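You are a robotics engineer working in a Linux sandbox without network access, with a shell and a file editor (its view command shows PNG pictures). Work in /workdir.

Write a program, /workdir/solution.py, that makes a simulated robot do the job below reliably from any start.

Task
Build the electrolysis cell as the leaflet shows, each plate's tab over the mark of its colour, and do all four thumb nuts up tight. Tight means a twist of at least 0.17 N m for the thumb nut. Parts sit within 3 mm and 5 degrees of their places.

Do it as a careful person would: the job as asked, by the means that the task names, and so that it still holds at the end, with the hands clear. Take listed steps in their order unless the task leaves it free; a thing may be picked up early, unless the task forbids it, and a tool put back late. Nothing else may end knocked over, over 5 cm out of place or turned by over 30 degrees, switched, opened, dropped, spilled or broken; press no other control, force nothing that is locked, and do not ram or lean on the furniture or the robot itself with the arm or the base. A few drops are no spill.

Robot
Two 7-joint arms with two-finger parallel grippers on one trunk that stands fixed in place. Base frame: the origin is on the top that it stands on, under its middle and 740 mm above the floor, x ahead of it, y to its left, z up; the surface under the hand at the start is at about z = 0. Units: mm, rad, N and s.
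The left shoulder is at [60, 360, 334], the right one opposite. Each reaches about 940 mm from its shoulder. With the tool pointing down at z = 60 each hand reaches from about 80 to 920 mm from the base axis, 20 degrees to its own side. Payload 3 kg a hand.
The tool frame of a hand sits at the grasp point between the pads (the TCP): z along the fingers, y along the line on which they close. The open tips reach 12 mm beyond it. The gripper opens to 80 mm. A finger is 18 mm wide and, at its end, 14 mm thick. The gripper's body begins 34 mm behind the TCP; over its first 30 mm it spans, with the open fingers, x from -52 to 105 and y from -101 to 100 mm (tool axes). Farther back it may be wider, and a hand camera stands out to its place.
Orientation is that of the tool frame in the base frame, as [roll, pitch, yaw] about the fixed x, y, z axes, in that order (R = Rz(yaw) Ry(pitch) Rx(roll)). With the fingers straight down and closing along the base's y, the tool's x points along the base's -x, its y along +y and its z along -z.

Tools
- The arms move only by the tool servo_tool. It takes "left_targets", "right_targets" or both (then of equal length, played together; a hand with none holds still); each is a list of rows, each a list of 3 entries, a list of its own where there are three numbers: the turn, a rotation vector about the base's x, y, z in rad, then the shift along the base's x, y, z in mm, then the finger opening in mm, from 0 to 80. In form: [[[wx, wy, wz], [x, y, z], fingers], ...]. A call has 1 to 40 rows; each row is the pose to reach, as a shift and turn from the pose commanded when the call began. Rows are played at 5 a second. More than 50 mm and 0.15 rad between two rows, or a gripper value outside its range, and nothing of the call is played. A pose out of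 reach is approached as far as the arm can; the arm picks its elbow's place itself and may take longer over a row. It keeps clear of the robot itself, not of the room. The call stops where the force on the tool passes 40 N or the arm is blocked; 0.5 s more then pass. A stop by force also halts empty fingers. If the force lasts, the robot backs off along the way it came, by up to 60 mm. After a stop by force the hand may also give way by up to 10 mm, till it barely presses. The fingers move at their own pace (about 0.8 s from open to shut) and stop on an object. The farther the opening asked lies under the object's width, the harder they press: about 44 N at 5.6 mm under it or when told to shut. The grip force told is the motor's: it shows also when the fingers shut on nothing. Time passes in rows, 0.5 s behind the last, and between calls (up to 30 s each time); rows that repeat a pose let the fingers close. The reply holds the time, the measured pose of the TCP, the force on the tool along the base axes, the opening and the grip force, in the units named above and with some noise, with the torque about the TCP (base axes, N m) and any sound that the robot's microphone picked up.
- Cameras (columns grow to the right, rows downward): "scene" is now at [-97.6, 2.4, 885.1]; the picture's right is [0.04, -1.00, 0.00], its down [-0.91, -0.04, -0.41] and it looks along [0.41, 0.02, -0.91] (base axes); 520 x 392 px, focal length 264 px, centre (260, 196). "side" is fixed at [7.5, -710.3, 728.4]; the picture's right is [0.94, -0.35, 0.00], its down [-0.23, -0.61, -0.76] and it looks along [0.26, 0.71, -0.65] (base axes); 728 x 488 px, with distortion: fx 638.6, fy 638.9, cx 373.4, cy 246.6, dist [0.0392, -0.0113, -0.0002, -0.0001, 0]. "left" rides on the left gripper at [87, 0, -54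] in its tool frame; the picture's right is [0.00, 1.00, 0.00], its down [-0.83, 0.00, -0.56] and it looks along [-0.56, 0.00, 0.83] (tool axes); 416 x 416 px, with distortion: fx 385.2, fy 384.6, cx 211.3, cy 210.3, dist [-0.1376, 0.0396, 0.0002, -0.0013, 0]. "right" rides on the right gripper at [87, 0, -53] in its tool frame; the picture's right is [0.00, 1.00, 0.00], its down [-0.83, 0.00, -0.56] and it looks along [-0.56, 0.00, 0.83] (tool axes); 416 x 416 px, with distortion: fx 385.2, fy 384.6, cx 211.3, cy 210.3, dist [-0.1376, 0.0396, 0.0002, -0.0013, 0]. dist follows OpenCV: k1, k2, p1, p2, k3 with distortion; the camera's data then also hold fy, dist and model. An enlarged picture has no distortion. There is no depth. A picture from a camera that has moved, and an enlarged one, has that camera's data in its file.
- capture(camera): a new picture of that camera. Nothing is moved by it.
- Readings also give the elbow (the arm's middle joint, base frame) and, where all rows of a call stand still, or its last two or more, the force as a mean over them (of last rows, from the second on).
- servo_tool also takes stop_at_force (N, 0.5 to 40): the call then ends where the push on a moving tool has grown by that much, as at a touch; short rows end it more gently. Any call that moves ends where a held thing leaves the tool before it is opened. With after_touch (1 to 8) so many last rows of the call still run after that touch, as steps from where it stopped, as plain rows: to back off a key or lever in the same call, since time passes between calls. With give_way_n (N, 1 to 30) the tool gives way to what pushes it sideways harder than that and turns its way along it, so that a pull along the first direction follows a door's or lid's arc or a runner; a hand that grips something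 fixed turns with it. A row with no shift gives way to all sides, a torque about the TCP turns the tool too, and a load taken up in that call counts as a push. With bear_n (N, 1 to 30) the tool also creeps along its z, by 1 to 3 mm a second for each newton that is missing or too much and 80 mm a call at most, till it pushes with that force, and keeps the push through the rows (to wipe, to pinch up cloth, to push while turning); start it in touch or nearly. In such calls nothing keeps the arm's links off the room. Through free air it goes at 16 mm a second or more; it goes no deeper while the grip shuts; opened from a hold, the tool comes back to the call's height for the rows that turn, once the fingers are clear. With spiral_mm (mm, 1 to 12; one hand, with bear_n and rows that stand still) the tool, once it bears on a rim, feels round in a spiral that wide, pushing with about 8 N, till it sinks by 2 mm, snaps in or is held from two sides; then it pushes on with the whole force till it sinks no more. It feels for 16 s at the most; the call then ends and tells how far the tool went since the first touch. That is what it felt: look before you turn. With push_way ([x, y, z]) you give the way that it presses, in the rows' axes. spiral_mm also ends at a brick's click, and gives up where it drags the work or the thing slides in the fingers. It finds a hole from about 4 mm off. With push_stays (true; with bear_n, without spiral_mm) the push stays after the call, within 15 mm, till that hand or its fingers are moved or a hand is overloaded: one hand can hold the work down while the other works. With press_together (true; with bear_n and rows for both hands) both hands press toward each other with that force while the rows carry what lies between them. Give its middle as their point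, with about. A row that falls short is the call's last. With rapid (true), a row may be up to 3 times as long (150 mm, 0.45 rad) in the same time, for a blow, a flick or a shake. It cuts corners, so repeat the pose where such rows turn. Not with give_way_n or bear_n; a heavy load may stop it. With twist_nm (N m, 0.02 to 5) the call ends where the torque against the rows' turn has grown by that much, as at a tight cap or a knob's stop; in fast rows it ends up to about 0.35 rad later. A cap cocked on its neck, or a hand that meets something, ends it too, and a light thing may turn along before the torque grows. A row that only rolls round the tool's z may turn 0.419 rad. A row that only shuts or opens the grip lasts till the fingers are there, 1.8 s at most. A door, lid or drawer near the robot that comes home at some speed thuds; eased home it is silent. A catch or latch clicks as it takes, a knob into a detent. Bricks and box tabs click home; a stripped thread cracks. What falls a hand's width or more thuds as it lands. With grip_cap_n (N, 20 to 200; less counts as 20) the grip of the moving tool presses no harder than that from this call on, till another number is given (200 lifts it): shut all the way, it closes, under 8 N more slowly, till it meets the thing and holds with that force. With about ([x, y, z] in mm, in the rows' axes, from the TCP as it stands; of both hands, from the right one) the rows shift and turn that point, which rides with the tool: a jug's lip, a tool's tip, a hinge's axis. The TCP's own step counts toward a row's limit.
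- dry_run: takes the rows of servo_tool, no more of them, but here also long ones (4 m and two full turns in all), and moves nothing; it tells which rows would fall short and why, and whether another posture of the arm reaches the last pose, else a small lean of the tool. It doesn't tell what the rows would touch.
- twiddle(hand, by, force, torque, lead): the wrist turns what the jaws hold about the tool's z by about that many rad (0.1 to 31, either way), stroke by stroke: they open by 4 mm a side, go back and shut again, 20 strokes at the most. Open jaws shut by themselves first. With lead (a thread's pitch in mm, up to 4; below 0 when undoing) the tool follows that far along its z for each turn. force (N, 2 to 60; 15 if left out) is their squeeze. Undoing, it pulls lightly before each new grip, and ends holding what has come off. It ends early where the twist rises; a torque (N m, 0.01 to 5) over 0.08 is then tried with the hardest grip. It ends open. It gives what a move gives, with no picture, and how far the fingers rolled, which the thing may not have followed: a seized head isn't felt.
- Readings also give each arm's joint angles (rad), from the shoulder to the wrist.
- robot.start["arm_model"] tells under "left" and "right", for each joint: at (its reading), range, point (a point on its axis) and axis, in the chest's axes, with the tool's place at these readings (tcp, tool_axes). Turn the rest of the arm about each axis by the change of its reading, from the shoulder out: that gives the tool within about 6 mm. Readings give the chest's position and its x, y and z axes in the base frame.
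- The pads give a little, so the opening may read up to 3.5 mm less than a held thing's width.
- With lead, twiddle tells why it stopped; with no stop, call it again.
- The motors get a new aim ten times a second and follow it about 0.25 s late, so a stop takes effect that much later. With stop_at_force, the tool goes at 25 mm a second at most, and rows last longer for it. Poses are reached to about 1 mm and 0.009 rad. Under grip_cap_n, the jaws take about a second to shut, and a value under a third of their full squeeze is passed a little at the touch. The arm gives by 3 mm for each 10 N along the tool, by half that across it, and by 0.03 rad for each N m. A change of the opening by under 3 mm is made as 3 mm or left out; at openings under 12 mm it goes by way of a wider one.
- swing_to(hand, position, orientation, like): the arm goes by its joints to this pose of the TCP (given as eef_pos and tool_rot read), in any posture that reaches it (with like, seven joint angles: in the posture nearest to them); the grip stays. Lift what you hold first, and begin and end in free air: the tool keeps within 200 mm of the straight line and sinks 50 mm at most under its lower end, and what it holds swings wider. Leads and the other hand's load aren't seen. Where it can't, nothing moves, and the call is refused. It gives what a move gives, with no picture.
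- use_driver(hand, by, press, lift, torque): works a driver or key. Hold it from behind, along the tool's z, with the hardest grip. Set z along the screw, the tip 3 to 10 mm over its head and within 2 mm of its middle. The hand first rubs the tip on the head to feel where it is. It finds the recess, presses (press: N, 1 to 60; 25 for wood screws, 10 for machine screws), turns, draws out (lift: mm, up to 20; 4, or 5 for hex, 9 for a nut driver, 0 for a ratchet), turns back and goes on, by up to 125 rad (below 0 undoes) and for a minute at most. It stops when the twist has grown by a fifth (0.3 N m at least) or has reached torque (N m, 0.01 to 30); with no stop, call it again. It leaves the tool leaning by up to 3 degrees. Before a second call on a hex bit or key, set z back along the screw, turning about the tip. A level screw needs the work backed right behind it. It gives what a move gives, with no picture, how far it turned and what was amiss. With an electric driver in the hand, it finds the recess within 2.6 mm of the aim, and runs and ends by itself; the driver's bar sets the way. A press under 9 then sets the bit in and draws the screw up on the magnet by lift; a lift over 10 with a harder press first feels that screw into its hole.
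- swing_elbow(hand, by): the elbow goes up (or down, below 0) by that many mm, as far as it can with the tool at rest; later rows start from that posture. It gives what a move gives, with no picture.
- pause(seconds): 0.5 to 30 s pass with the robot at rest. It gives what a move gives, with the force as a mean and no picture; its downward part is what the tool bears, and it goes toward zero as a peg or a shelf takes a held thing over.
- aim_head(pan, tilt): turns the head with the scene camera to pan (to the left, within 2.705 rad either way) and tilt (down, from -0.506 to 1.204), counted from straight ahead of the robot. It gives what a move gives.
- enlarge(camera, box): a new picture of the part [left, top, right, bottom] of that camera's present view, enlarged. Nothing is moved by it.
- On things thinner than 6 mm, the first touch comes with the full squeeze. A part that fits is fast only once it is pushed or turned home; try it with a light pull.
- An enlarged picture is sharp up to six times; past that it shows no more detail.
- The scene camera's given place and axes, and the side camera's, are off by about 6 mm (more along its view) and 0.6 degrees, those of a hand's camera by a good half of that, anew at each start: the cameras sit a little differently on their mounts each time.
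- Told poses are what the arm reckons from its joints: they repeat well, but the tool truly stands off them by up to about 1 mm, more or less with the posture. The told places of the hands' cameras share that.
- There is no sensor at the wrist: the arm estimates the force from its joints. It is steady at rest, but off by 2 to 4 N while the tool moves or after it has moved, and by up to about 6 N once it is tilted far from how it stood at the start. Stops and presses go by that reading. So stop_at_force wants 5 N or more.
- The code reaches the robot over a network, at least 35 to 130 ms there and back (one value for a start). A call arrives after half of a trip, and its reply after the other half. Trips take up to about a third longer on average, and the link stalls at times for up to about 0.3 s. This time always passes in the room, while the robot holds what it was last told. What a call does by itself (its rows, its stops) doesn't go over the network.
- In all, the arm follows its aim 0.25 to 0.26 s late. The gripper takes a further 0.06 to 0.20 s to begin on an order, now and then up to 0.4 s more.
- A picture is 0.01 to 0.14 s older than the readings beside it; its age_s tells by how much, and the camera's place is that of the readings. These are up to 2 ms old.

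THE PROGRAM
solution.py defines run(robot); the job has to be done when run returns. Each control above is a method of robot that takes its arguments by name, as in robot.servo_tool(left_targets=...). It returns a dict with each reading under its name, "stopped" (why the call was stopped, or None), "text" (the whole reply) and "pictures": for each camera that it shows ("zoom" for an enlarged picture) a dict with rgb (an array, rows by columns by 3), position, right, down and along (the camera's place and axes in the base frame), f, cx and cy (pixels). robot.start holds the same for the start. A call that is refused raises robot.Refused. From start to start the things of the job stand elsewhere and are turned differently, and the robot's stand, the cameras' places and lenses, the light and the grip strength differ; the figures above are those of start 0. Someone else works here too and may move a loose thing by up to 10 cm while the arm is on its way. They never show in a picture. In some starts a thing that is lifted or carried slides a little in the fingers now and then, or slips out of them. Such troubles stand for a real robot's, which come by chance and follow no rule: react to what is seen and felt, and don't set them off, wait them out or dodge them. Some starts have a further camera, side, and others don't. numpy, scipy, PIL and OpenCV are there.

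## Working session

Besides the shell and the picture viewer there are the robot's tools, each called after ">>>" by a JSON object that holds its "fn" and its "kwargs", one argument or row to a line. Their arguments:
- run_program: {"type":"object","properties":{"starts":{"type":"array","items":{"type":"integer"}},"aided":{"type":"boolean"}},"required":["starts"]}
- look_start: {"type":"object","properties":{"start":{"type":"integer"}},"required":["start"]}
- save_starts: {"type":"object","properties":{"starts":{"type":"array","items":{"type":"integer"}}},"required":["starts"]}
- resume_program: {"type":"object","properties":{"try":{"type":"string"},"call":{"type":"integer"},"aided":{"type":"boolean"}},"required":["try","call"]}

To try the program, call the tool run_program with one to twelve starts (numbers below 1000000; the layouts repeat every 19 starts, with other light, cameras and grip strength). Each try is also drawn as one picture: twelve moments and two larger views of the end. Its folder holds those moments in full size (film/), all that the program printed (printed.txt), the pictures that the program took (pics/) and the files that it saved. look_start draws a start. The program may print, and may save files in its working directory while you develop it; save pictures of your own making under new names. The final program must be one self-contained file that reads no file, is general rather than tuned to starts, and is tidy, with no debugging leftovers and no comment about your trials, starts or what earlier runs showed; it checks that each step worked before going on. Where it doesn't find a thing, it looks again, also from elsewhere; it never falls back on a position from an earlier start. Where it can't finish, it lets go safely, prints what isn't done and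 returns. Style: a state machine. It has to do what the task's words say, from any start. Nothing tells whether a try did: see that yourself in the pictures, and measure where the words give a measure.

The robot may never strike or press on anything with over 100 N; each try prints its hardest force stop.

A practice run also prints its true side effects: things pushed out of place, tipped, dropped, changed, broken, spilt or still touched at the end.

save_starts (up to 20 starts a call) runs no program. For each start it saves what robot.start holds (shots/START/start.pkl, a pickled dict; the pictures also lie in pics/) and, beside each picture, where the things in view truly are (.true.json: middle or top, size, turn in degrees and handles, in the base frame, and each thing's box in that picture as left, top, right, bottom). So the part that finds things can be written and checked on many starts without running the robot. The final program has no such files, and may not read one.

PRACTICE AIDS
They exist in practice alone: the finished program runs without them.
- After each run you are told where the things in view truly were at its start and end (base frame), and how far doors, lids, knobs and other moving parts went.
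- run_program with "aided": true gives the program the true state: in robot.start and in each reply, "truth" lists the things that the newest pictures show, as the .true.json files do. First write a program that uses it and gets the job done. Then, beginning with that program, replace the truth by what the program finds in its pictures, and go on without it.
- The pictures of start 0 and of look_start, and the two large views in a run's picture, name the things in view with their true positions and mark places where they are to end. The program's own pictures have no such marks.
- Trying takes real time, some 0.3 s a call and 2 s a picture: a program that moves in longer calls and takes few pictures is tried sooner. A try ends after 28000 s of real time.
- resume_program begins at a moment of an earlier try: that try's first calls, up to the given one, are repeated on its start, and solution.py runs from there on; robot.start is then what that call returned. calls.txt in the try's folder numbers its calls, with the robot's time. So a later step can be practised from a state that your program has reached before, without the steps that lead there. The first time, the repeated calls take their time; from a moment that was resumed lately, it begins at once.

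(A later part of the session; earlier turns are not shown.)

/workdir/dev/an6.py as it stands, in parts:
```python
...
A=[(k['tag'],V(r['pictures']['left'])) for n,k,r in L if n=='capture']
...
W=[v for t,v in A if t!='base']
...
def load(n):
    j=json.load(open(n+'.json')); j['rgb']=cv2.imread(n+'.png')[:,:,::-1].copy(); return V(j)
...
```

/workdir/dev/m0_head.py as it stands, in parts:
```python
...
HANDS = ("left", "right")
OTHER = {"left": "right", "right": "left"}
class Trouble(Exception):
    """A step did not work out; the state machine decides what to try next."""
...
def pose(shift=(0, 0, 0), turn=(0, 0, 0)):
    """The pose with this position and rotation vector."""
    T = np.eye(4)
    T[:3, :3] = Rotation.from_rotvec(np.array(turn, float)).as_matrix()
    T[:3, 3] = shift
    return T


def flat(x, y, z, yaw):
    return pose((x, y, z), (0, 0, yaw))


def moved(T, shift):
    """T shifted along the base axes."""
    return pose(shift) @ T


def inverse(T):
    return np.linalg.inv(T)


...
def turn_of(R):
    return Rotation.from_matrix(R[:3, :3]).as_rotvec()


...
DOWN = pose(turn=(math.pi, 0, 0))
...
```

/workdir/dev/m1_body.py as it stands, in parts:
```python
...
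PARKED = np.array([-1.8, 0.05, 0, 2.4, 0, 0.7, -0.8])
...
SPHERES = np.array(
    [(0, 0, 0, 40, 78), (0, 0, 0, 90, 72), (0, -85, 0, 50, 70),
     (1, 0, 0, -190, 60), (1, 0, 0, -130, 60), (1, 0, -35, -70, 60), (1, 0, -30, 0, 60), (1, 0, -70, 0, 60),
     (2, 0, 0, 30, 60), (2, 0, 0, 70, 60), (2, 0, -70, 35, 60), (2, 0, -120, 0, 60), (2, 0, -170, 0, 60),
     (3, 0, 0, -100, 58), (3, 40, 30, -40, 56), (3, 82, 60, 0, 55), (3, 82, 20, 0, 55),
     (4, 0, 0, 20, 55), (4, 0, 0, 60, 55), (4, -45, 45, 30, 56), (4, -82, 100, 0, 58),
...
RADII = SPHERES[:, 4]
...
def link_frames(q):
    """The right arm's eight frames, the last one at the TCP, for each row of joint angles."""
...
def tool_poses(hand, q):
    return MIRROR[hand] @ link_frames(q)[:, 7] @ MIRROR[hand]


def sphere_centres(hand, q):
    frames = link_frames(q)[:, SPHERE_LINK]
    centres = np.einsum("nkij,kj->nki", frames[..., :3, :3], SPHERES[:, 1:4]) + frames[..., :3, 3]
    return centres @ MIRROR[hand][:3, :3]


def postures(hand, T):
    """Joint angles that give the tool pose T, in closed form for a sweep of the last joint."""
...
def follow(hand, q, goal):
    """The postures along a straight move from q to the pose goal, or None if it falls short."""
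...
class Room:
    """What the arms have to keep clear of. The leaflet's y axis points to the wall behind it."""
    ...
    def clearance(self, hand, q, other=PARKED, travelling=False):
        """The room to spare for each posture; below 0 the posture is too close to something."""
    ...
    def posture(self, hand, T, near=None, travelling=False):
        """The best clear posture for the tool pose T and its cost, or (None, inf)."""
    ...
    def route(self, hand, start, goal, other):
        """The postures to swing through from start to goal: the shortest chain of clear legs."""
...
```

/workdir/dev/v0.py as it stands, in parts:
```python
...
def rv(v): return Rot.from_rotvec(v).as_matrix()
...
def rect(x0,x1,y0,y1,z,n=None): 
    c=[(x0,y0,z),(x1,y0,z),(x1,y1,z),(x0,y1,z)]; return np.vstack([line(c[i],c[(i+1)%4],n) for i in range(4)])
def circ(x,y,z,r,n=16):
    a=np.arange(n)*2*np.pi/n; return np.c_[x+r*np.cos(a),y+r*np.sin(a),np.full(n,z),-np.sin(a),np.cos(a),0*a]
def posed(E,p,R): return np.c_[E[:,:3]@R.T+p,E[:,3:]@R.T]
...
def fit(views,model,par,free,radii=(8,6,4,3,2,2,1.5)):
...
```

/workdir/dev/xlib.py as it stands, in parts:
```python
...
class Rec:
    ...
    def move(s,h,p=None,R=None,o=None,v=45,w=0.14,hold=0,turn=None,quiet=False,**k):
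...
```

View /workdir/v/a.png

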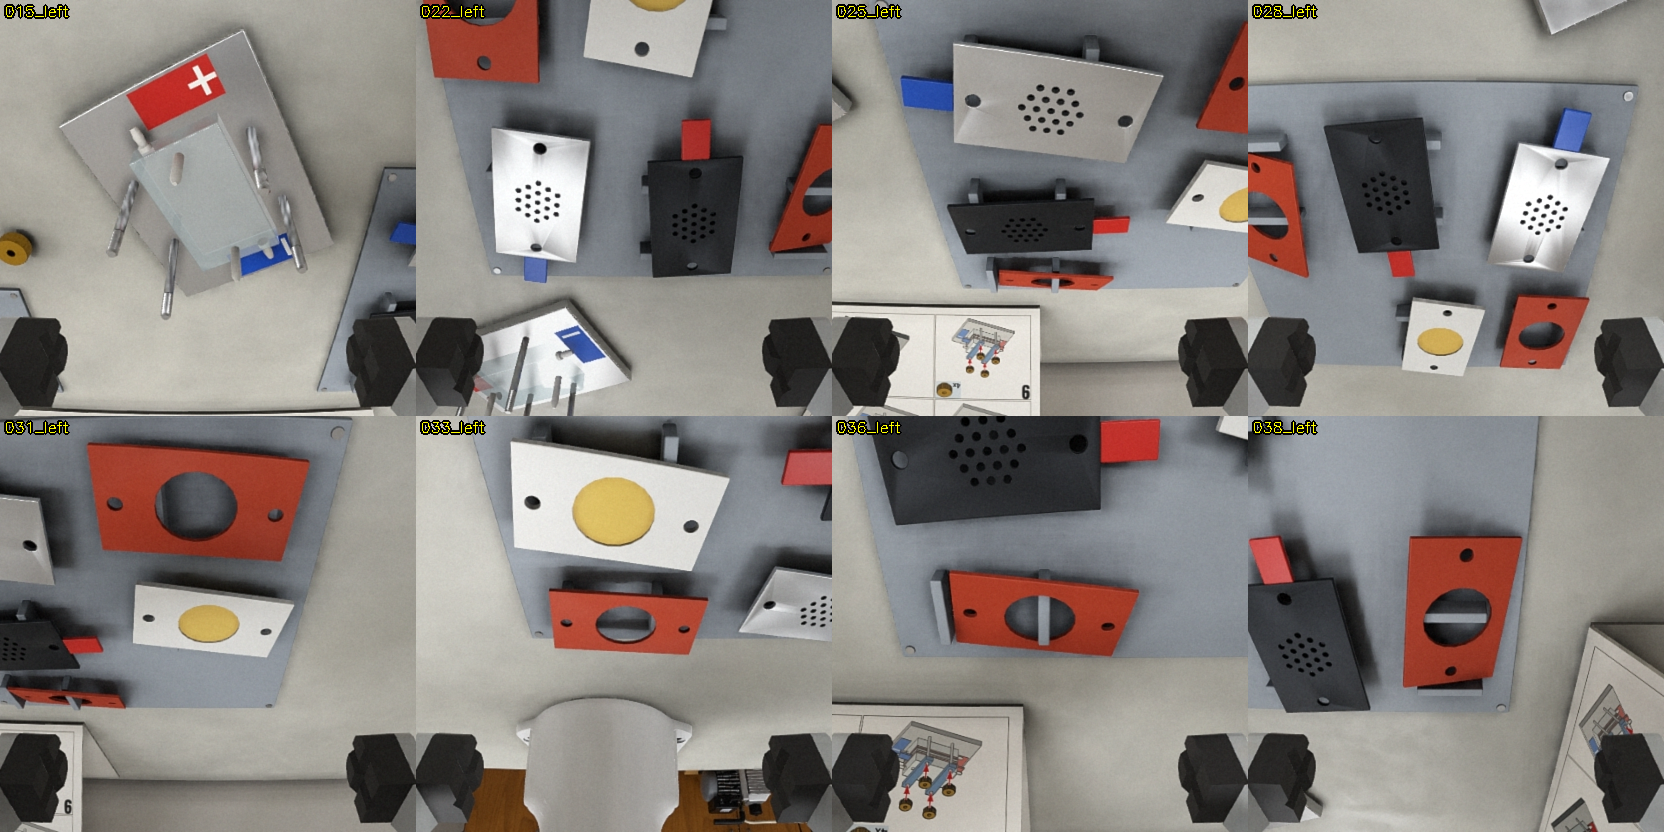

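```bash
cd /workdir/dev; cat an6.py; python3 an6.py; cat an5.py | head -50; python3 an5.py | tail
```

```text
from v0 import *; import pickle; from mont import mont
L=pickle.load(open('../runs/006_start0/log.pkl','rb'))
A=[(k['tag'],V(r['pictures']['left'])) for n,k,r in L if n=='capture']
vs=[v for t,v in A if t=='base']
def marks(p,v):
    E=np.vstack([rect(-76.85,-53.15,-12.85,36.85,12.2),rect(53.15,76.85,-12.85,36.85,12.2)])
    return posed(E,[p['x'],p['y'],0],rv([0,0,p['yaw']]))
par=dict(x=238,y=20.5,yaw=.47); E6=['e%d'%i for i in range(6)]
par=fit(vs,marks,par,['x','y','yaw','e0','e1','e2'],(14,12,10,8,6,4))
par=fit(vs,marks,par,['x','y','yaw']+E6,(4,3,2,2))
e=np.array([par[k] for k in E6])
for t,v in A: v.fix(e)
W=[v for t,v in A if t!='base']
ee={k:par[k] for k in E6}
def sheet(p,v):
    E=[rect(-p['a'],p['a'],-p['b'],p['b'],0),circ(p['hx'],0,0,p['hr']),circ(-p['hx'],0,0,p['hr'])]
    if 'cr' in p: E.append(circ(0,0,0,p['cr'],30))
    if 't0' in p: E+= [line([p['s']*48,p['t0'],0],[p['s']*68,p['t0'],0]),line([p['s']*48,p['t1'],0],[p['s']*68,p['t1'],0]),line([p['s']*p['tl'],p['t0'],0],[p['s']*p['tl'],p['t1'],0])]
    return posed(np.vstack(E),[p['x'],p['y'],p['z']],rv([0,0,p['yaw']]))
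out=[]
for name,c,yaw,ex,ws in (('cath',(274,203,21),-99,dict(s=1,t0=-9,t1=9,tl=70),W[:3]),('an',(373,211,21),-86,dict(s=-1,t0=-9,t1=9,tl=70),W[:3]),('mem',(345,342,22),-100,dict(cr=19),[W[2],W[3],W[4]]),('gas',(261,337,21),-95,dict(cr=19),[W[2],W[3],W[4]])):
    p=dict(ee,x=c[0],y=c[1],z=c[2],yaw=np.radians(yaw),a=46,b=28,hx=37,hr=3.5,**ex)
    p=fit(ws,sheet,p,['x','y','yaw'],(6,4))
    p=fit(ws,sheet,p,['x','y','z','yaw','a','b','hx','hr']+[k for k in ex if k!='s'],(4,3,2,2))
    R=rv([0,0,p['yaw']]); out.append(ws[0 if 's' in ex else 2 if name=='gas' else 1].ortho([p['x'],p['y'],p['z']],R[:,0],-R[:,1],75,35,.2)[:,:,::-1])
def grid(im,x0,y0,res):
    im=im.copy()
    for i in range(0,im.shape[1],int(50/res)): cv2.line(im,(i,0),(i,12),(0,0,255)); cv2.putText(im,'%d'%(y0-i*res),(i+2,22),0,.4,(0,0,255))
    for i in range(0,im.shape[0],int(50/res)): cv2.line(im,(0,i),(12,i),(0,0,255)); cv2.putText(im,'%d'%(x0-i*res),(14,i+4),0,.4,(0,0,255))
    return im
mont(out,2,750,'../v/a.png')
S=pickle.load(open('../shots/0/start.pkl','rb'))
import json
def load(n):
    j=json.load(open(n+'.json')); j['rgb']=cv2.imread(n+'.png')[:,:,::-1].copy(); return V(j)
a=load('../runs/002_start0/pics/007_zoom'); b=load('../runs/002_start0/pics/008_zoom')
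T=[grid(a.ortho([360,280,4],np.array([0,-1,0]),np.array([-1,0,0]),200,200,.5)[:,:,::-1],560,480,.5),grid(b.ortho([400,-250,4],np.array([0,-1,0]),np.array([-1,0,0]),150,200,.5)[:,:,::-1],600,-100,.5)]
cv2.imwrite('../v/b.png',np.hstack(T))
rms 0.1281930899725116 451 {'x': 237.95, 'y': 20.12, 'yaw': 0.4613, 'e0': 1.16, 'e1': 0.84, 'e2': -0.34}
rms 0.09312190306861173 444 {'x': 237.95, 'y': 20.1, 'yaw': 0.4612, 'e0': 1.22, 'e1': 0.89, 'e2': -0.39, 'e3': 0.0002, 'e4': -0.0002, 'e5': -0.0003}
rms 0.3355788904864281 311 {'x': 273.59, 'y': 202.94, 'yaw': -1.734}
rms 0.12427442059490248 309 {'x': 273.58, 'y': 202.92, 'z': 21.16, 'yaw': -1.7315, 'a': 46.21, 'b': 27.76, 'hx': 36.65, 'hr': 3.63, 't0': -7.85, 't1': 7.58, 'tl': 71.86}
rms 0.20704503693198634 300 {'x': 372.85, 'y': 211.46, 'yaw': -1.5056}
rms 0.09038462115972774 307 {'x': 372.8, 'y': 211.52, 'z': 20.85, 'yaw': -1.4999, 'a': 46.51, 'b': 27.99, 'hx': 41.39, 'hr': 8.6, 't0': -7.99, 't1': 7.86, 'tl': 69.99}
rms 0.3664083065729824 474 {'x': 344.45, 'y': 342.68, 'yaw': -1.7515}
rms 0.32819753110511707 474 {'x': 344.47, 'y': 342.66, 'z': 22.11, 'yaw': -1.7512, 'a': 45.86, 'b': 27.88, 'hx': 36.92, 'hr': 3.51, 'cr': 18.94}
rms 0.30598044985755735 474 {'x': 260.89, 'y': 337.36, 'yaw': -1.6564}
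rms 0.19604604214120672 473 {'x': 260.84, 'y': 337.39, 'z': 21.1, 'yaw': -1.6563, 'a': 45.89, 'b': 27.89, 'hx': 36.95, 'hr': 3.62, 'cr': 18.9}
from v0 import *; import pickle; from mont import mont
L=pickle.load(open('../runs/003_start0/log.pkl','rb'))
vs=[V(r['pictures']['right']) for n,k,r in L if n=='capture' and k['tag']=='base']
def marks(p,v):
    E=np.vstack([rect(-p['b'],-p['a'],p['c'],p['d'],p['z']),rect(p['a'],p['b'],p['c'],p['d'],p['z'])])
    return posed(E,[p['x'],p['y'],0],rv([0,0,p['yaw']]))
par=dict(x=238,y=20,yaw=np.radians(26.5),a=53,b=77,c=-13,d=37,z=10,e1=0)
E6=['e%d'%i for i in range(6)]
par=fit(vs,marks,par,['x','y','yaw','e0','e1','e2'],(14,12,10,8,6,4))
par=fit(vs,marks,par,['x','y','yaw','a','b','d','z']+E6,(4,3,2,2))
def cyl(x,y,z0,z1,r,v):
    d=np.array([x,y])-v.p[:2]; D=np.linalg.norm(d); d/=D; n=np.array([-d[1],d[0]]); s=r/D; c=np.sqrt(1-s*s)
    return np.vstack([line([*(np.array([x,y])+r*(k*c*n-s*d)),z0],[*(np.array([x,y])+r*(k*c*n-s*d)),z1],10) for k in(-1,1)])
def full(p,v):
    R=rv([0,0,p['yaw']]); o=np.array([p['x'],p['y'],0]); E=[marks(p,v)]
    for i in(-1,1):
        for j in(-1,1):
            c=o+R@[i*p['rx']+p['rox'],j*p['ry']+p['roy'],0]; E.append(cyl(c[0],c[1],14,76,p['rr'],v))
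        c=o+R@[i*p['px']+p['pox'],p['poy'],0]; E.append(cyl(c[0],c[1],30,48,p['pr'],v))
    return np.vstack(E)
par.update(rx=25,ry=40,rox=0,roy=0,rr=3,px=38,pox=0,poy=0,pr=3)
par=fit(vs,full,par,['rx','ry','rox','roy','px','pox','poy'],(5,4,3))
par=fit(vs,full,par,['rx','ry','rox','roy','px','pox','poy','rr','pr','x','y','yaw','a','b','d','z']+E6,(3,2,2))
pickle.dump(par,open('par3.pkl','wb'))
R=rv([0,0,par['yaw']]); o=np.array([par['x'],par['y'],0])
ims=[draw(v,full(par,v))[:700] for v in (vs[2],vs[4])]
mont(ims,2,832,'../v/a.png')
# elevation drawings through a rod and a pin
T=[]
for v,c in ((vs[2],[par['rx'],par['ry'],0]),(vs[2],[-par['rx'],par['ry'],0]),(vs[1],[par['rx'],-par['ry'],0]),(vs[4],[par['rx'],-par['ry'],0]),(vs[1],[par['px'],0,0]),(vs[4],[par['px'],0,0]),(vs[3],[par['px'],0,0]),(vs[5],[-par['px'],0,0])):
    c=o+R@c; d=c-v.p; n=np.array([-d[1],d[0],0]); n/=np.linalg.norm(n)
    im=v.ortho(c+[0,0,50],n,np.array([0,0,-1]),10,40,.125)[:,:,::-1].copy()
    for z in range(10,90,10): cv2.line(im,(0,(90-z)*8),(25,(90-z)*8),(0,255,0),1); cv2.putText(im,str(z),(0,(90-z)*8-3),0,.4,(0,0,255))
    T.append(im)
cv2.imwrite('../v/b.png',np.hstack(T))
rms 0.40921956772469115 1005 {'x': 237.75, 'y': 20.67, 'yaw': 0.4553, 'e0': 5.35, 'e1': 1.76, 'e2': 1.36}
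rms 0.2061999724881594 960 {'x': 237.75, 'y': 20.87, 'yaw': 0.4683, 'a': 52.98, 'b': 76.63, 'd': 36.59, 'z': 11.5, 'e0': 4.56, 'e1': 2.56, 'e2': 1.05, 'e3': 0.0003, 'e4': 0.004, 'e5': -0.0114}
rms 0.31634217798709463 1902 {'rx': 25.95, 'ry': 39.88, 'rox': -0.03, 'roy': -0.19, 'px': 36.87, 'pox': 0.07, 'poy': -0.17}
rms 0.27079199671147197 1859 {'rx': 25.95, 'ry': 39.92, 'rox': -0.05, 'roy': -0.17, 'px': 36.89, 'pox': 0.02, 'poy': -0.18, 'rr': 2.87, 'pr': 2.91, 'x': 237.76, 'y': 20.84, 'yaw': 0.4684, 'a': 53.03, 'b': 76.7, 'd': 36.63, 'z': 11.47, 'e0': 4.2, 'e1': 2.64, 'e2': 0.85, 'e3': 0.0006, 'e4': 0.0054, 'e5': -0.011}
```

```bash
cd /workdir/dev; cat >> an6.py <<'EOF'
def sheet2(p,v):
    E=[rect(-46,46,-28,28,1.5),circ(37,0,1.5,3.6),circ(-37,0,1.5,3.6),circ(0,0,1.5,19,30)]
    return posed(np.vstack(E),[p['x'],p['y'],p['z']],rv([0,0,p['yaw']])@rv([0,p['pi'],0])@rv([p['ro'],0,0]))
for ro in (-.3,.3):
    p=dict(ee,x=459,y=220,z=14,yaw=np.radians(-96),ro=ro,pi=0)
    p=fit(W[5:7],sheet2,p,['x','y','z','yaw','ro','pi'],(8,6,4,3,2,2)); print(p['ro'],p['pi'])
EOF
python3 an6.py | tail -4
sed -i 's/^PARKED = .*/PARKED = np.array([-1.5, -0.2, 0, 2.25, 0, 1.1, -0.8])/' m1_body.py
cat > m2_arms.py <<'EOF'


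class Arms:
    """The robot's controls, in terms of poses."""

    def __init__(self, robot, room):
        self.robot, self.room, self.reading = robot, room, robot.start
        self.opening = {hand: 80.0 for hand in HANDS}

    def call(self, control, **arguments):
        try:
            reply = getattr(self.robot, control)(**arguments)
        except self.robot.Refused as refusal:
            raise Trouble(f"{control} was refused: {refusal}") from refusal
        if "left_eef_pos" in reply:
            self.reading = reply
        return reply

    def tool(self, hand):
        T = pose(self.reading[f"{hand}_eef_pos"])
        T[:3, :3] = Rotation.from_euler("xyz", self.reading[f"{hand}_tool_rot"]).as_matrix()
        return T

    def joints(self, hand):
        return np.array(self.reading[f"{hand}_joint angles"], float)

    def width(self, hand):
        return self.reading[f"{hand}_gripper_width"]

    def play(self, hand, rows, **options):
        return self.call("servo_tool", **{f"{hand}_targets": rows}, **options)

    def rows(self, hand, goal, step=45.0):
        """The rows of a straight move from the present pose."""
        tool = self.tool(hand)
        shift, turn = goal[:3, 3] - tool[:3, 3], turn_of(goal @ inverse(tool))
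        count = min(38, max(1, math.ceil(np.linalg.norm(shift) / step), math.ceil(np.linalg.norm(turn) / 0.14)))
        return [[(turn * n / count).tolist(), (shift * n / count).tolist(), self.opening[hand]]
                for n in range(1, count + 1)]

    def still(self, hand, count):
        return [[[0, 0, 0], [0, 0, 0], self.opening[hand]]] * count

    def slide(self, hand, goal, step=45.0, **options):
        """Moves straight toward the goal; tells whether something stopped the move."""
        return self.play(hand, self.rows(hand, goal, step), **options)["stopped"] is not None

    def fingers(self, hand, opening, **options):
        self.opening[hand] = float(np.clip(opening, 0, 80))
        return self.play(hand, self.still(hand, 1), **options)

    def swing(self, hand, q):
        T = tool_poses(hand, q)[0]
        self.call("swing_to", hand=hand, position=T[:3, 3].tolist(), like=q.tolist(),
                  orientation=Rotation.from_matrix(T[:3, :3]).as_euler("xyz").tolist())

    def travel(self, hand, q):
        for stop in self.room.route(hand, self.joints(hand), q, self.joints(OTHER[hand])):
            self.swing(hand, stop)
EOF
cat > dbg.py <<'EOF'


import pickle, time
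_LOG = []
_call = Arms.call
def _logged(self, control, **a):
    r = _call(self, control, **a)
    _LOG.append((control, a, r))
    return r
Arms.call = _logged
def _save(): pickle.dump(_LOG, open('log.pkl', 'wb'))
def extra(r): return [l for l in r['text'].split('\n') if l and not l.startswith(('left_','right_','chest','head','clock','truth'))]
def say(A, h, tag, goal=None):
    r = A.reading; T = A.tool(h)
    print(len(_LOG), 't', r['clock'], tag, h, T[:3,3].round(1), '' if goal is None else ('err', (T[:3,3]-goal[:3,3]).round(1), (turn_of(T@inverse(goal))*1e3).round(0)), 'F', r[h+'_wrist_force'], 'M', r[h+'_moment'], 'w', r[h+'_gripper_width'], r[h+'_gripper_force'], r['stopped'] or '', extra(r)[1:])
def zoomat(A, p, half):
    S = A.robot.start['pictures']['scene']
    d=np.array(p)-S['position']; u=S['cx']+S['f']*d@S['right']/(d@S['along']); v=S['cy']+S['f']*d@S['down']/(d@S['along'])
    A.call('enlarge', camera='scene', box=[int(u-half*1.33),int(v-half),int(u+half*1.33),int(v+half)])
def zoomside(A, p, half):
    S = A.robot.start['pictures']['side']
    d=np.array(p)-S['position']; u=S['cx']+S['f']*d@S['right']/(d@S['along']); v=S['cy']+S['f']*d@S['down']/(d@S['along'])
    A.call('enlarge', camera='side', box=[int(u-half*1.5),int(v-half),int(u+half*1.5),int(v+half)])
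EOF
cat > e5.py <<'EOF'
def run(robot):
    room = Room(); A = Arms(robot, room)
    room.leaflet = flat(634,-1,133,math.radians(-89)); cell = room.cell = flat(237.95,20.1,0,.4612)
    try:
        A.slide('left', moved(A.tool('left'), (-100,60,40)))
        A.travel('right', PARKED)
        sheets = [(flat(260.85,337.4,19.5,-1.6563),30,3), (flat(372.8,211.5,19.5,-1.5),33,3), (flat(344.5,342.7,20,-1.7512),36,4), (flat(273.6,202.9,19.5,-1.7315),40,3), (TILTED,43,3)]
        h = 'left'
        for n,(S,z,t) in enumerate(sheets):
            opts = []
            for flip in (0, math.pi):
                for flip2 in ((0,) if n in (1,3) else (0, math.pi)):
                    G = flat(0,0,8,flip) @ DOWN
                    P = cell @ flat(0,0,0,flip2) @ flat(0,0,max(49.5, z+13.5),flip) @ DOWN
                    q1,c1 = room.posture(h, S@G); q2,c2 = room.posture(h, P)
                    opts.append((c1+c2, flip, flip2, S@G, P, q1, q2))
            c,_,_,G,P,q1,q2 = min(opts, key=lambda o:o[0]); print('sheet',n,c,q1,q2)
            up = moved(G,(0,0,110)); qa = follow(h,q1,up)[-1]
            A.travel(h, qa); A.fingers(h, 76); A.slide(h, up); A.call('capture', camera=h)
            pre = G @ pose((0,0,-25))
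            A.slide(h, pre); say(A,h,'pre',pre)
            A.slide(h, G, step=10, stop_at_force=8); say(A,h,'at',G)
            A.fingers(h, 0, grip_cap_n=20); say(A,h,'shut',G)
            A.call('capture', camera=h)
            A.slide(h, moved(A.tool(h),(0,0,30)), step=15); A.slide(h, up); say(A,h,'lifted'); A.call('capture', camera=h)
            hi = moved(P,(0,0,0)); hi[2,3] = 150
            A.travel(h, follow(h,q2,hi)[-1]); A.slide(h, hi); say(A,h,'hi',hi); A.call('capture', camera=h)
            lo = P.copy(); lo[2,3] = 75
            A.slide(h, lo); say(A,h,'lo',lo); A.call('capture', camera=h)
            A.slide(h, P, step=5, stop_at_force=6); say(A,h,'placed',P); A.call('capture', camera=h)
            A.fingers(h, 66); say(A,h,'open',P); A.call('capture', camera=h)
            A.slide(h, hi); A.call('capture', camera=h); zoomside(A, cell[:3,3]+(0,0,40), 60)
    finally:
        _save()
EOF
python3 - <<'EOF'
exec(open('m0_head.py').read()+open('m1_body.py').read())
print(tool_poses('right',PARKED)[0].round(2), sphere_centres('right',PARKED)[0][:,1].max())
EOF
```

```text
rms 0.12297479003088728 354 {'x': 458.95, 'y': 219.72, 'z': 13.92, 'yaw': -1.6845, 'ro': -0.3, 'pi': 0.01}
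-0.3046952060384302 0.006673200456545788
rms 0.1200344626242713 354 {'x': 458.95, 'y': 219.72, 'z': 13.91, 'yaw': -1.6845, 'ro': -0.3, 'pi': 0.01}
-0.30490174750485005 0.006637897887214209
[[-7.6000e-01  6.4000e-01 -0.0000e+00  9.4170e+01]
 [ 6.4000e-01  7.6000e-01  1.0000e-02 -8.4191e+02]
 [ 1.0000e-02  1.0000e-02 -1.0000e+00  3.4851e+02]
 [ 0.0000e+00  0.0000e+00  0.0000e+00  1.0000e+00]] -317.1949211246279
```

```bash
cd /workdir/dev; sed -i 's/(TILTED,43,3)/(flat(458.95,219.72,13.92,-1.6845)@pose(turn=(-.305,0,0)),43,3)/' e5.py; cat m0_head.py m1_body.py m2_arms.py dbg.py e5.py > ../solution.py
```

```text
(no output)
```

>>> {"fn": "run_program", "kwargs": {
  "starts": [0]
}}

```text
start 0: the program crashed; ended at 5 s after 2 calls; force stops 0; side effects: none; picture: runs/007_start0/film.png
truly, at the start (base frame, mm): cell base middle [238.0, 20.0, 40.0], turned 27.0 degrees; cell gasket middle [261.0, 337.0, 20.0], turned -95.0 degrees; anode plate middle [373.0, 211.0, 20.0], turned -86.0 degrees; membrane frame middle [345.0, 342.0, 20.0], turned -100.0 degrees; cathode plate middle [274.0, 203.0, 20.0], turned -99.0 degrees; cell gasket middle [459.0, 220.0, 14.0], turned -96.0 degrees; top cell block middle [141.0, -165.0, 9.0], turned 157.0 degrees; clamp bar middle [423.0, -236.0, 17.0], turned -85.0 degrees; clamp bar middle [388.0, -291.0, 18.0], turned -89.0 degrees; thumb nut middle [289.0, -126.0, 8.0], turned -18.0 degrees; thumb nut middle [592.0, -280.0, 8.0], turned 4.0 degrees; thumb nut middle [468.0, -192.0, 12.0], turned 135.0 degrees; thumb nut middle [415.0, -329.0, 12.0], turned 168.0 degrees; leaflet middle [634.0, -1.0, 133.0], turned -89.0 degrees
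truly, at the end (base frame, mm): cell base middle [238.0, 20.0, 40.0], turned 27.0 degrees; cell gasket middle [261.0, 337.0, 20.0], turned -95.0 degrees; anode plate middle [373.0, 211.0, 20.0], turned -86.0 degrees; membrane frame middle [345.0, 342.0, 20.0], turned -100.0 degrees; cathode plate middle [274.0, 203.0, 20.0], turned -99.0 degrees; cell gasket middle [459.0, 220.0, 14.0], turned -96.0 degrees; top cell block middle [141.0, -165.0, 9.0], turned 157.0 degrees; clamp bar middle [423.0, -236.0, 17.0], turned -85.0 degrees; clamp bar middle [388.0, -291.0, 18.0], turned -89.0 degrees; thumb nut middle [289.0, -126.0, 8.0], turned -18.0 degrees; thumb nut middle [592.0, -280.0, 8.0], turned 4.0 degrees; thumb nut middle [468.0, -192.0, 12.0], turned 135.0 degrees; thumb nut middle [415.0, -329.0, 12.0], turned 168.0 degrees; leaflet middle [634.0, -1.0, 133.0], turned -89.0 degrees; colour comparator middle [250.0, -880.0, 11.0], turned 5.0 degrees; teal kit box lid flap middle [260.0, -992.0, 2.0], turned to 0.0 degrees (shut 90.0, open 0.0)
truly, parts that move: teal kit box lid flap turns from 90 (shut) to 0 (open) degrees: 0 at the start, 0 to 0 on the way, 0 at the end
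sheet 0 inf None [ 1.11208923  0.23263094 -0.01750763  2.74915693  0.02535283  0.15988968
 -1.61036913]
Traceback (most recent call last):
  File "solution.py", line 405, in run
    up = moved(G,(0,0,110)); qa = follow(h,q1,up)[-1]
                                  ~~~~~~^^^^^^^^^
  File "solution.py", line 171, in follow
    start = link_frames(q)[0, 7]
            ~~~~~~~~~~~^^^
  File "solution.py", line 125, in link_frames
    q = np.atleast_2d(q) * JOINT_SIGN + JOINT_ZERO
        ~~~~~~~~~~~~~~~~~^~~~~~~~~~~~
TypeError: unsupported operand type(s) for *: 'NoneType' and 'float'
```

```bash
cd /workdir/dev; python3 - <<'EOF'
exec(open('m0_head.py').read()+open('m1_body.py').read())
room=Room(); room.leaflet = flat(634,-1,133,math.radians(-89))
S=flat(260.85,337.4,19.5,-1.6563)
for h in HANDS:
  for flip in (0,math.pi):
    for roll in (0,.1,.15,.2,.3):
      for off in (0,8):
        G=S@pose(turn=(-roll,0,0))@flat(off,0,8,flip)@DOWN
        q=postures(h,G); c=room.clearance(h,q) if len(q) else np.array([-99])
        print(h,round(flip,1),roll,off,G[:3,2].round(2),c.max().round(1),q[c.argmax()].round(2) if len(q) else '')
EOF
```

```text
left 0 0 0 [-0.  0. -1.] -1.8 [ 0.17  0.3   0.1   2.77  2.75 -0.08 -1.  ]
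left 0 0 8 [-0.  0. -1.] -1.3 [-0.31  0.25  0.08  2.9  -2.15  0.02 -2.88]
left 0 0.1 0 [-0.1   0.01 -1.  ] 6.2 [ 0.01  0.37  0.2   2.69  2.83 -0.2  -1.15]
left 0 0.1 8 [-0.1   0.01 -1.  ] 6.7 [-0.01  0.37  0.3   2.71  2.68 -0.2  -0.92]
left 0 0.15 0 [-0.15  0.01 -0.99] 10.4 [-0.16  0.41  0.43  2.69  2.57 -0.27 -0.84]
left 0 0.15 8 [-0.15  0.01 -0.99] 11.0 [ 0.55  0.43 -0.63  2.74 -2.27 -0.3  -2.57]
left 0 0.2 0 [-0.2   0.02 -0.98] 14.9 [ 0.36  0.45 -0.37  2.63 -2.68 -0.32 -2.11]
left 0 0.2 8 [-0.2   0.02 -0.98] 15.4 [ 0.5   0.46 -0.52  2.66 -2.49 -0.34 -2.3 ]
left 0 0.3 0 [-0.29  0.03 -0.96] 24.2 [ 1.72  0.56 -1.15  2.96  1.26  0.68  0.77]
left 0 0.3 8 [-0.29  0.03 -0.96] 24.7 [ 1.66  0.45 -1.1   2.97  1.17  0.58  0.85]
left 3.1 0 0 [ 0. -0. -1.] -1.8 [ 1.24  0.29 -0.64  2.98  1.95  0.19 -2.99]
left 3.1 0 8 [ 0. -0. -1.] -1.3 [ 1.49  0.34 -0.81  2.99  1.92  0.26 -2.88]
left 3.1 0.1 0 [-0.1   0.01 -1.  ] 6.2 [-0.21  0.37  0.57  2.8   2.22 -0.21 -3.53]
left 3.1 0.1 8 [-0.1   0.01 -1.  ] 6.7 [ 0.98  0.22 -0.4   3.02  1.49  0.13 -2.57]
left 3.1 0.15 0 [-0.15  0.01 -0.99] 10.4 [-0.49  0.48  0.84  2.8   2.03 -0.36 -3.38]
left 3.1 0.15 8 [-0.15  0.01 -0.99] 11.0 [ 0.67  0.46 -0.76  2.78 -2.1  -0.33  0.39]
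left 3.1 0.2 0 [-0.2   0.02 -0.98] 14.9 [-0.52  0.54  0.83  2.73  2.14 -0.42 -3.53]
left 3.1 0.2 8 [-0.2   0.02 -0.98] 15.4 [ 0.54  0.47 -0.57  2.67 -2.43 -0.35  0.77]
left 3.1 0.3 0 [-0.29  0.03 -0.96] 24.2 [ 0.6   0.57 -0.63  2.59 -2.46 -0.48  0.81]
left 3.1 0.3 8 [-0.29  0.03 -0.96] 24.7 [ 1.6   0.4  -1.06  2.98  1.12  0.53 -2.26]
right 0 0 0 [-0.  0. -1.] -1.8 [ 1.18  0.97  0.14  1.38 -0.16  0.8  -0.11]
right 0 0 8 [-0.  0. -1.] -1.3 [ 1.08  0.96  0.26  1.43 -0.3   0.79 -0.04]
right 0 0.1 0 [-0.1   0.01 -1.  ] 6.2 [ 0.88  1.07  0.53  1.34 -0.48  0.89  0.  ]
right 0 0.1 8 [-0.1   0.01 -1.  ] 6.7 [ 1.06  0.98  0.26  1.4  -0.17  0.81 -0.15]
right 0 0.15 0 [-0.15  0.01 -0.99] 10.4 [ 0.67  1.25  0.88  1.3  -0.83  1.02  0.12]
right 0 0.15 8 [-0.15  0.01 -0.99] 11.0 [ 0.94  1.02  0.42  1.38 -0.28  0.85 -0.11]
right 0 0.2 0 [-0.2   0.02 -0.98] 14.9 [ 0.84  1.11  0.58  1.31 -0.41  0.92 -0.07]
right 0 0.2 8 [-0.2   0.02 -0.98] 15.4 [ 0.65  1.23  0.86  1.33 -0.76  1.    0.08]
right 0 0.3 0 [-0.29  0.03 -0.96] 24.2 [ 0.64  1.3   0.91  1.25 -0.7   1.05  0.  ]
right 0 0.3 8 [-0.29  0.03 -0.96] 24.7 [ 0.75  1.14  0.67  1.32 -0.41  0.94 -0.11]
right 3.1 0 0 [ 0. -0. -1.] -1.8 [ 1.04  1.    0.32  1.37 -0.37  0.83 -3.15]
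right 3.1 0 8 [ 0. -0. -1.] -1.3 [ 1.24  0.94  0.06  1.43 -0.07  0.77 -3.3 ]
right 3.1 0.1 0 [-0.1   0.01 -1.  ] 6.2 [ 0.94  1.05  0.45  1.35 -0.39  0.87 -3.18]
right 3.1 0.1 8 [-0.1   0.01 -1.  ] 6.7 [ 0.83  1.07  0.58  1.38 -0.54  0.88 -3.11]
right 3.1 0.15 0 [-0.15  0.01 -0.99] 10.4 [ 0.72  1.19  0.77  1.31 -0.7   0.98 -3.07]
right 3.1 0.15 8 [-0.15  0.01 -0.99] 11.0 [ 0.67  1.21  0.84  1.35 -0.78  0.99 -3.03]
right 3.1 0.2 0 [-0.2   0.02 -0.98] 14.9 [ 0.58  1.39  1.08  1.26 -1.01  1.13 -2.99]
right 3.1 0.2 8 [-0.2   0.02 -0.98] 15.4 [ 0.83  1.08  0.56  1.36 -0.39  0.89 -3.22]
right 3.1 0.3 0 [-0.29  0.03 -0.96] 24.2 [ 0.73  1.2   0.74  1.26 -0.49  0.99 -3.22]
right 3.1 0.3 8 [-0.29  0.03 -0.96] 24.7 [ 0.51  1.45  1.15  1.27 -1.    1.16 -3.03]
```

```bash
cd /workdir/dev; cat > e5.py <<'EOF'
def run(robot):
    room = Room(); A = Arms(robot, room)
    room.leaflet = flat(634,-1,133,math.radians(-89)); cell = room.cell = flat(237.95,20.1,0,.4612)
    try:
        A.slide('left', moved(A.tool('left'), (-100,60,40)))
        A.travel('left', PARKED)
        sheets = [(flat(260.85,337.4,19.5,-1.6563),30,3,-.12), (flat(372.8,211.5,19.5,-1.5),33,3,0), (flat(344.5,342.7,20,-1.7512),36,4,0), (flat(273.6,202.9,19.5,-1.7315),40,3,0), (flat(458.95,219.72,13.92,-1.6845)@pose(turn=(-.305,0,0)),43,3,0)]
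        h = 'right'
        for n,(S,z,t,roll) in enumerate(sheets):
            opts = []
            for flip in (0, math.pi):
                for flip2 in ((0,) if n in (1,3) else (0, math.pi)):
                    G = pose(turn=(roll,0,0)) @ flat(0,0,6 if roll else 8,flip) @ DOWN
                    P = cell @ flat(0,0,max(49.5, z+13.5)+(5 if roll else 0),flip+flip2) @ DOWN
                    q1,c1 = room.posture(h, S@G); q2,c2 = room.posture(h, P)
                    opts.append((c1+c2, flip, flip2, S@G, P, q1, q2))
            c,_,_,G,P,q1,q2 = min(opts, key=lambda o:o[0]); print('sheet',n,c,q1,q2)
            up = moved(G,(0,0,110)); qa = follow(h,q1,up)[-1]
            A.travel(h, qa); A.fingers(h, 76); A.slide(h, up); A.call('capture', camera=h)
            pre = G @ pose((0,0,-25))
            A.slide(h, pre); say(A,h,'pre',pre)
            A.slide(h, G, step=10, stop_at_force=8); say(A,h,'at',G)
            A.fingers(h, 0, grip_cap_n=20); say(A,h,'shut',G)
            A.call('capture', camera=h)
            A.slide(h, moved(A.tool(h),(0,0,30)), step=15); A.slide(h, up); say(A,h,'lifted'); A.call('capture', camera=h)
            hi = moved(P,(0,0,0)); hi[2,3] = 150
            A.travel(h, follow(h,q2,hi)[-1]); A.slide(h, hi); say(A,h,'hi',hi); A.call('capture', camera=h)
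            if n==0: zoomside(A, hi[:3,3], 60)
            lo = P.copy(); lo[2,3] = 75
            A.slide(h, lo); say(A,h,'lo',lo); A.call('capture', camera=h)
            A.slide(h, P, step=5, stop_at_force=6); say(A,h,'placed',P); A.call('capture', camera=h)
            A.fingers(h, 66); say(A,h,'open',P); A.call('capture', camera=h)
            A.slide(h, hi); A.call('capture', camera=h); zoomside(A, cell[:3,3]+(0,0,40), 60)
    finally:
        _save()
EOF
cat m0_head.py m1_body.py m2_arms.py dbg.py e5.py > ../solution.py
```

```text
(no output)
```

>>> {"fn": "run_program", "kwargs": {
  "starts": [0]
}}

```text
start 0: the program crashed; ended at 8 s after 4 calls; force stops 0; side effects: none; picture: runs/008_start0/film.png
truly, at the start (base frame, mm): cell base middle [238.0, 20.0, 40.0], turned 27.0 degrees; cell gasket middle [261.0, 337.0, 20.0], turned -95.0 degrees; anode plate middle [373.0, 211.0, 20.0], turned -86.0 degrees; membrane frame middle [345.0, 342.0, 20.0], turned -100.0 degrees; cathode plate middle [274.0, 203.0, 20.0], turned -99.0 degrees; cell gasket middle [459.0, 220.0, 14.0], turned -96.0 degrees; top cell block middle [141.0, -165.0, 9.0], turned 157.0 degrees; clamp bar middle [423.0, -236.0, 17.0], turned -85.0 degrees; clamp bar middle [388.0, -291.0, 18.0], turned -89.0 degrees; thumb nut middle [289.0, -126.0, 8.0], turned -18.0 degrees; thumb nut middle [592.0, -280.0, 8.0], turned 4.0 degrees; thumb nut middle [468.0, -192.0, 12.0], turned 135.0 degrees; thumb nut middle [415.0, -329.0, 12.0], turned 168.0 degrees; leaflet middle [634.0, -1.0, 133.0], turned -89.0 degrees
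truly, at the end (base frame, mm): cell base middle [238.0, 20.0, 40.0], turned 27.0 degrees; cell gasket middle [261.0, 337.0, 20.0], turned -95.0 degrees; anode plate middle [373.0, 211.0, 20.0], turned -86.0 degrees; membrane frame middle [345.0, 342.0, 20.0], turned -100.0 degrees; cathode plate middle [274.0, 203.0, 20.0], turned -99.0 degrees; cell gasket middle [459.0, 220.0, 14.0], turned -96.0 degrees; top cell block middle [141.0, -165.0, 9.0], turned 157.0 degrees; clamp bar middle [423.0, -236.0, 17.0], turned -85.0 degrees; clamp bar middle [388.0, -291.0, 18.0], turned -89.0 degrees; thumb nut middle [289.0, -126.0, 8.0], turned -18.0 degrees; thumb nut middle [592.0, -280.0, 8.0], turned 4.0 degrees; thumb nut middle [468.0, -192.0, 12.0], turned 135.0 degrees; thumb nut middle [415.0, -329.0, 12.0], turned 168.0 degrees; leaflet middle [634.0, -1.0, 133.0], turned -89.0 degrees
sheet 0 1.811838919349074 [ 0.99571179  1.02860227  0.3636381   1.34462878 -0.26006503  0.8512624
 -0.11318792] [ 1.11111101  0.26998679  0.01748307  2.64150159 -0.02043784  0.23018996
 -2.45493289]
Traceback (most recent call last):
  File "solution.py", line 317, in call
    reply = getattr(self.robot, control)(**arguments)
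Refused: it found no way there; nothing moved

The above exception was the direct cause of the following exception:

Traceback (most recent call last):
  File "solution.py", line 406, in run
    A.travel(h, qa); A.fingers(h, 76); A.slide(h, up); A.call('capture', camera=h)
    ~~~~~~~~^^^^^^^
  File "solution.py", line 364, in travel
    self.swing(hand, stop)
    ~~~~~~~~~~^^^^^^^^^^^^
  File "solution.py", line 359, in swing
    self.call("swing_to", hand=hand, position=T[:3, 3].tolist(), like=q.tolist(),
    ~~~~~~~~~^^^^^^^^^^^^^^^^^^^^^^^^^^^^^^^^^^^^^^^^^^^^^^^^^^^^^^^^^^^^^^^^^^^^
  File "solution.py", line 371, in _logged
    r = _call(self, control, **a)
  File "solution.py", line 319, in call
    raise Trouble(f"{control} was refused: {refusal}") from refusal
<run_path>.Trouble: swing_to was refused: it found no way there; nothing moved
```

```bash
cd /workdir; cut -c1-260 runs/008_start0/printed.txt; ls runs/008_start0/pics/*.png | xargs -n1 basename | tr '\n' ' '
```

```text
sheet 0 1.811838919349074 [ 0.99571179  1.02860227  0.3636381   1.34462878 -0.26006503  0.8512624
 -0.11318792] [ 1.11111101  0.26998679  0.01748307  2.64150159 -0.02043784  0.23018996
 -2.45493289]
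Traceback (most recent call last):
  File "solution.py", line 317, in call
    reply = getattr(self.robot, control)(**arguments)
Refused: it found no way there; nothing moved

The above exception was the direct cause of the following exception:

Traceback (most recent call last):
  File "solution.py", line 406, in run
    A.travel(h, qa); A.fingers(h, 76); A.slide(h, up); A.call('capture', camera=h)
    ~~~~~~~~^^^^^^^
  File "solution.py", line 364, in travel
    self.swing(hand, stop)
    ~~~~~~~~~~^^^^^^^^^^^^
  File "solution.py", line 359, in swing
    self.call("swing_to", hand=hand, position=T[:3, 3].tolist(), like=q.tolist(),
    ~~~~~~~~~^^^^^^^^^^^^^^^^^^^^^^^^^^^^^^^^^^^^^^^^^^^^^^^^^^^^^^^^^^^^^^^^^^^^
  File "solution.py", line 371, in _logged
    r = _call(self, control, **a)
  File "solution.py", line 319, in call
    raise Trouble(f"{control} was refused: {refusal}") from refusal
<run_path>.Trouble: swing_to was refused: it found no way there; nothing moved
000_left.png 000_right.png 000_scene.png 000_side.png 
```

```bash
cd /workdir; cut -c1-400 runs/008_start0/calls.txt; python3 - <<'EOF'
import pickle
L=pickle.load(open('runs/008_start0/log.pkl','rb'))
for c,a,r in L: print(c,r['left_joint angles'],r['right_joint angles'],r['left_eef_pos'],r['right_eef_pos'],r['stopped'], r['text'][:200])
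EOF
```

```text
1 1.2 s servo_tool
2 3.2 s swing_to
3 7.3 s swing_to
servo_tool [0.321, -0.204, 0.058, 2.178, 0.012, 1.162, 0.372] [0.003, -0.305, 0.028, 2.632, 0.012, 0.813, 0.021] [515.6, 176.6, 378.2] [468.1, -347.2, 249.9] None clock: 1.2
left_eef_pos: [515.6, 176.6, 378.2]
left_tool_rot: [-3.141, 0.004, 3.14]
left_wrist_force: [0.1, -0.5, -1.2]
left_moment: [0.06, 0.01, -0.05]
left_gripper_width: 80.0
left_gripper_force: 0.
swing_to [0.178, -0.15, -0.073, 2.197, -0.012, 1.105, 0.382] [0.003, -0.305, 0.028, 2.632, 0.012, 0.812, 0.023] [556.3, 309.6, 347.3] [468.0, -347.4, 249.9] None clock: 3.2
left_eef_pos: [556.3, 309.6, 347.3]
left_tool_rot: [3.138, -0.01, -2.871]
left_wrist_force: [-1.0, -0.4, -0.3]
left_moment: [-0.01, 0.03, -0.08]
left_gripper_width: 80.0
left_gripper_force:
swing_to [-1.436, -0.199, -0.061, 2.248, -0.014, 1.105, -0.787] [0.003, -0.305, 0.028, 2.632, 0.012, 0.812, 0.023] [94.1, 841.4, 348.6] [468.1, -347.4, 249.8] None clock: 7.3
left_eef_pos: [94.1, 841.4, 348.6]
left_tool_rot: [-3.133, -0.009, -2.44]
left_wrist_force: [-1.2, -0.8, -0.2]
left_moment: [0.05, -0.13, 0.04]
left_gripper_width: 80.0
left_gripper_force: 
```

```bash
cd /workdir/dev; python3 - <<'EOF'
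exec(open('m0_head.py').read()+open('m1_body.py').read())
room=Room(); room.leaflet = flat(634,-1,133,math.radians(-89)); room.cell = flat(237.95,20.1,0,.4612)
S=flat(260.85,337.4,19.5,-1.6563); h='right'
G = S@pose(turn=(-.12,0,0)) @ flat(0,0,6,0) @ DOWN
q1,c=room.posture(h,G); path=follow(h,q1,moved(G,(0,0,110))); print(room.clearance(h,path), path[-1])
o=np.array([-1.436, -0.199, -0.061, 2.248, -0.014, 1.105, -0.787])
r=room.route(h,np.array([0.003, -0.305, 0.028, 2.632, 0.012, 0.812, 0.023]),path[-1],o); print(np.round(r,2))
a=np.array([0.003, -0.305, 0.028, 2.632, 0.012, 0.812, 0.023])
q=np.linspace(a,r[0],12); print(room.clearance(h,q,o,True).round(0)); print(tool_poses(h,q)[:,:3,3].round(0))
C=sphere_centres(h,path[-1])[0]; O=sphere_centres('left',o)[0]
D=np.linalg.norm(C[:,None]-O,axis=2)-RADII[:,None]-RADII
for k in np.argsort(D.ravel())[:6]:
    i,j=divmod(k,len(RADII)); print(D[i,j].round(1),SPHERES[i],SPHERES[j],C[i].round(),O[j].round())
EOF
```

```text
[ -3.98640028 -14.07622084 -20.97992437 -24.1296272  -23.20862844] [ 0.95948951  0.8338062   0.41080977  1.39813737 -0.2197601   0.99331319
 -0.11291596]
[[ 0.96  0.83  0.41  1.4  -0.22  0.99 -0.11]]
[ 86. 100.  81.  63.  53.  51.  59.  75. 100.  96.  33. -26.]
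[[ 468. -348.  250.]
 [ 497. -295.  252.]
 [ 519. -235.  251.]
 [ 532. -168.  246.]
 [ 534.  -97.  239.]
 [ 524.  -24.  229.]
 [ 504.   48.  217.]
 [ 472.  118.  203.]
 [ 431.  184.  188.]
 [ 381.  243.  172.]
 [ 324.  294.  154.]
 [ 261.  337.  135.]]
4.6 [ 5.  0. 70.  0. 50.] [ 2.  0.  0. 70. 60.] [201. 262. 350.] [129. 351. 334.]
18.1 [ 5.  0. 50.  0. 52.] [ 2.  0.  0. 70. 60.] [220. 258. 348.] [129. 351. 334.]
33.6 [ 5.  0. 70.  0. 50.] [  2.   0. -70.  35.  60.] [201. 262. 350.] [ 93. 342. 403.]
36.1 [ 5.  0. 70.  0. 50.] [ 2.  0.  0. 30. 60.] [201. 262. 350.] [ 90. 356. 334.]
40.8 [  7.   0.  68. -80.  33.] [ 2.  0.  0. 70. 60.] [204. 342. 223.] [129. 351. 334.]
48.3 [  6.  88. -10.   0.  48.] [ 2.  0.  0. 70. 60.] [285. 335. 331.] [129. 351. 334.]
```

```bash
cd /workdir/dev; python3 - <<'EOF'
exec(open('m0_head.py').read()+open('m1_body.py').read())
np.set_printoptions(suppress=True,precision=2,linewidth=160)
room=Room(); room.leaflet = flat(634,-1,133,math.radians(-89)); room.cell = flat(237.95,20.1,0,.4612)
for q in ([0.3,-.45,0,1.45,0,1.3,-.8],[0.2,-.45,0,1.3,0,1.5,0],[0.1,-.5,0,1.4,0,1.6,0],[0.1,-.5,0,1.5,0,1.5,0],[0.1,-.3,0,1.3,0,1.5,0]):
    q=np.array(q); F=link_frames(q)[0]; print(q,'elbow',F[4][:3,3].round(),'wrist',F[5][:3,3].round(),'tcp',F[7][:3,3].round(),F[7][:3,2], room.clearance('right',q,q))
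    S=flat(260.85,337.4,19.5,-1.6563); h='right'
    G = S@pose(turn=(-.12,0,0)) @ flat(0,0,6,0) @ DOWN
    q1,c=room.posture(h,G); path=follow(h,q1,moved(G,(0,0,160))); print(room.clearance(h,path,q))
EOF
```

```text
[ 0.3  -0.45  0.    1.45  0.    1.3  -0.8 ] elbow [  -0. -379.  654.] wrist [ 266. -296.  931.] tcp [ 469. -233.  859.] [ 0.71  0.22 -0.67] [185.01]
[10.57 16.83 21.   19.69 19.36 19.53 17.34]
[ 0.2  -0.45  0.    1.3   0.    1.5   0.  ] elbow [  -2. -373.  654.] wrist [ 227. -326.  970.] tcp [ 432. -285.  887.] [ 0.7   0.14 -0.7 ] [189.72]
[10.57 16.83 18.32 16.31 17.57 22.05 20.81]
[ 0.1 -0.5  0.   1.4  0.   1.6  0. ] elbow [ -19. -368.  651.] wrist [ 230. -343.  954.] tcp [ 423. -324.  841.] [ 0.6   0.06 -0.8 ] [186.79]
[10.57 16.82 11.42  9.31 10.64 15.33 23.1 ]
[ 0.1 -0.5  0.   1.5  0.   1.5  0. ] elbow [ -19. -368.  651.] wrist [ 258. -340.  928.] tcp [ 452. -321.  815.] [ 0.6   0.06 -0.8 ] [183.02]
[10.57 16.82 11.42  9.31 10.64 15.33 23.1 ]
[ 0.1 -0.3  0.   1.3  0.   1.5  0. ] elbow [  46. -361.  660.] wrist [ 323. -334.  937.] tcp [ 516. -314.  824.] [ 0.6   0.06 -0.8 ] [189.72]
[10.57 16.82 11.42  9.31 10.64 15.33 23.1 ]
```

```bash
cd /workdir/dev; sed -i 's/^PARKED = .*/PARKED = np.array([0.3, -0.45, 0, 1.4, 0, 1.6, -0.8])/' m1_body.py; cat m0_head.py m1_body.py m2_arms.py dbg.py e5.py > ../solution.py
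```

```text
(no output)
```

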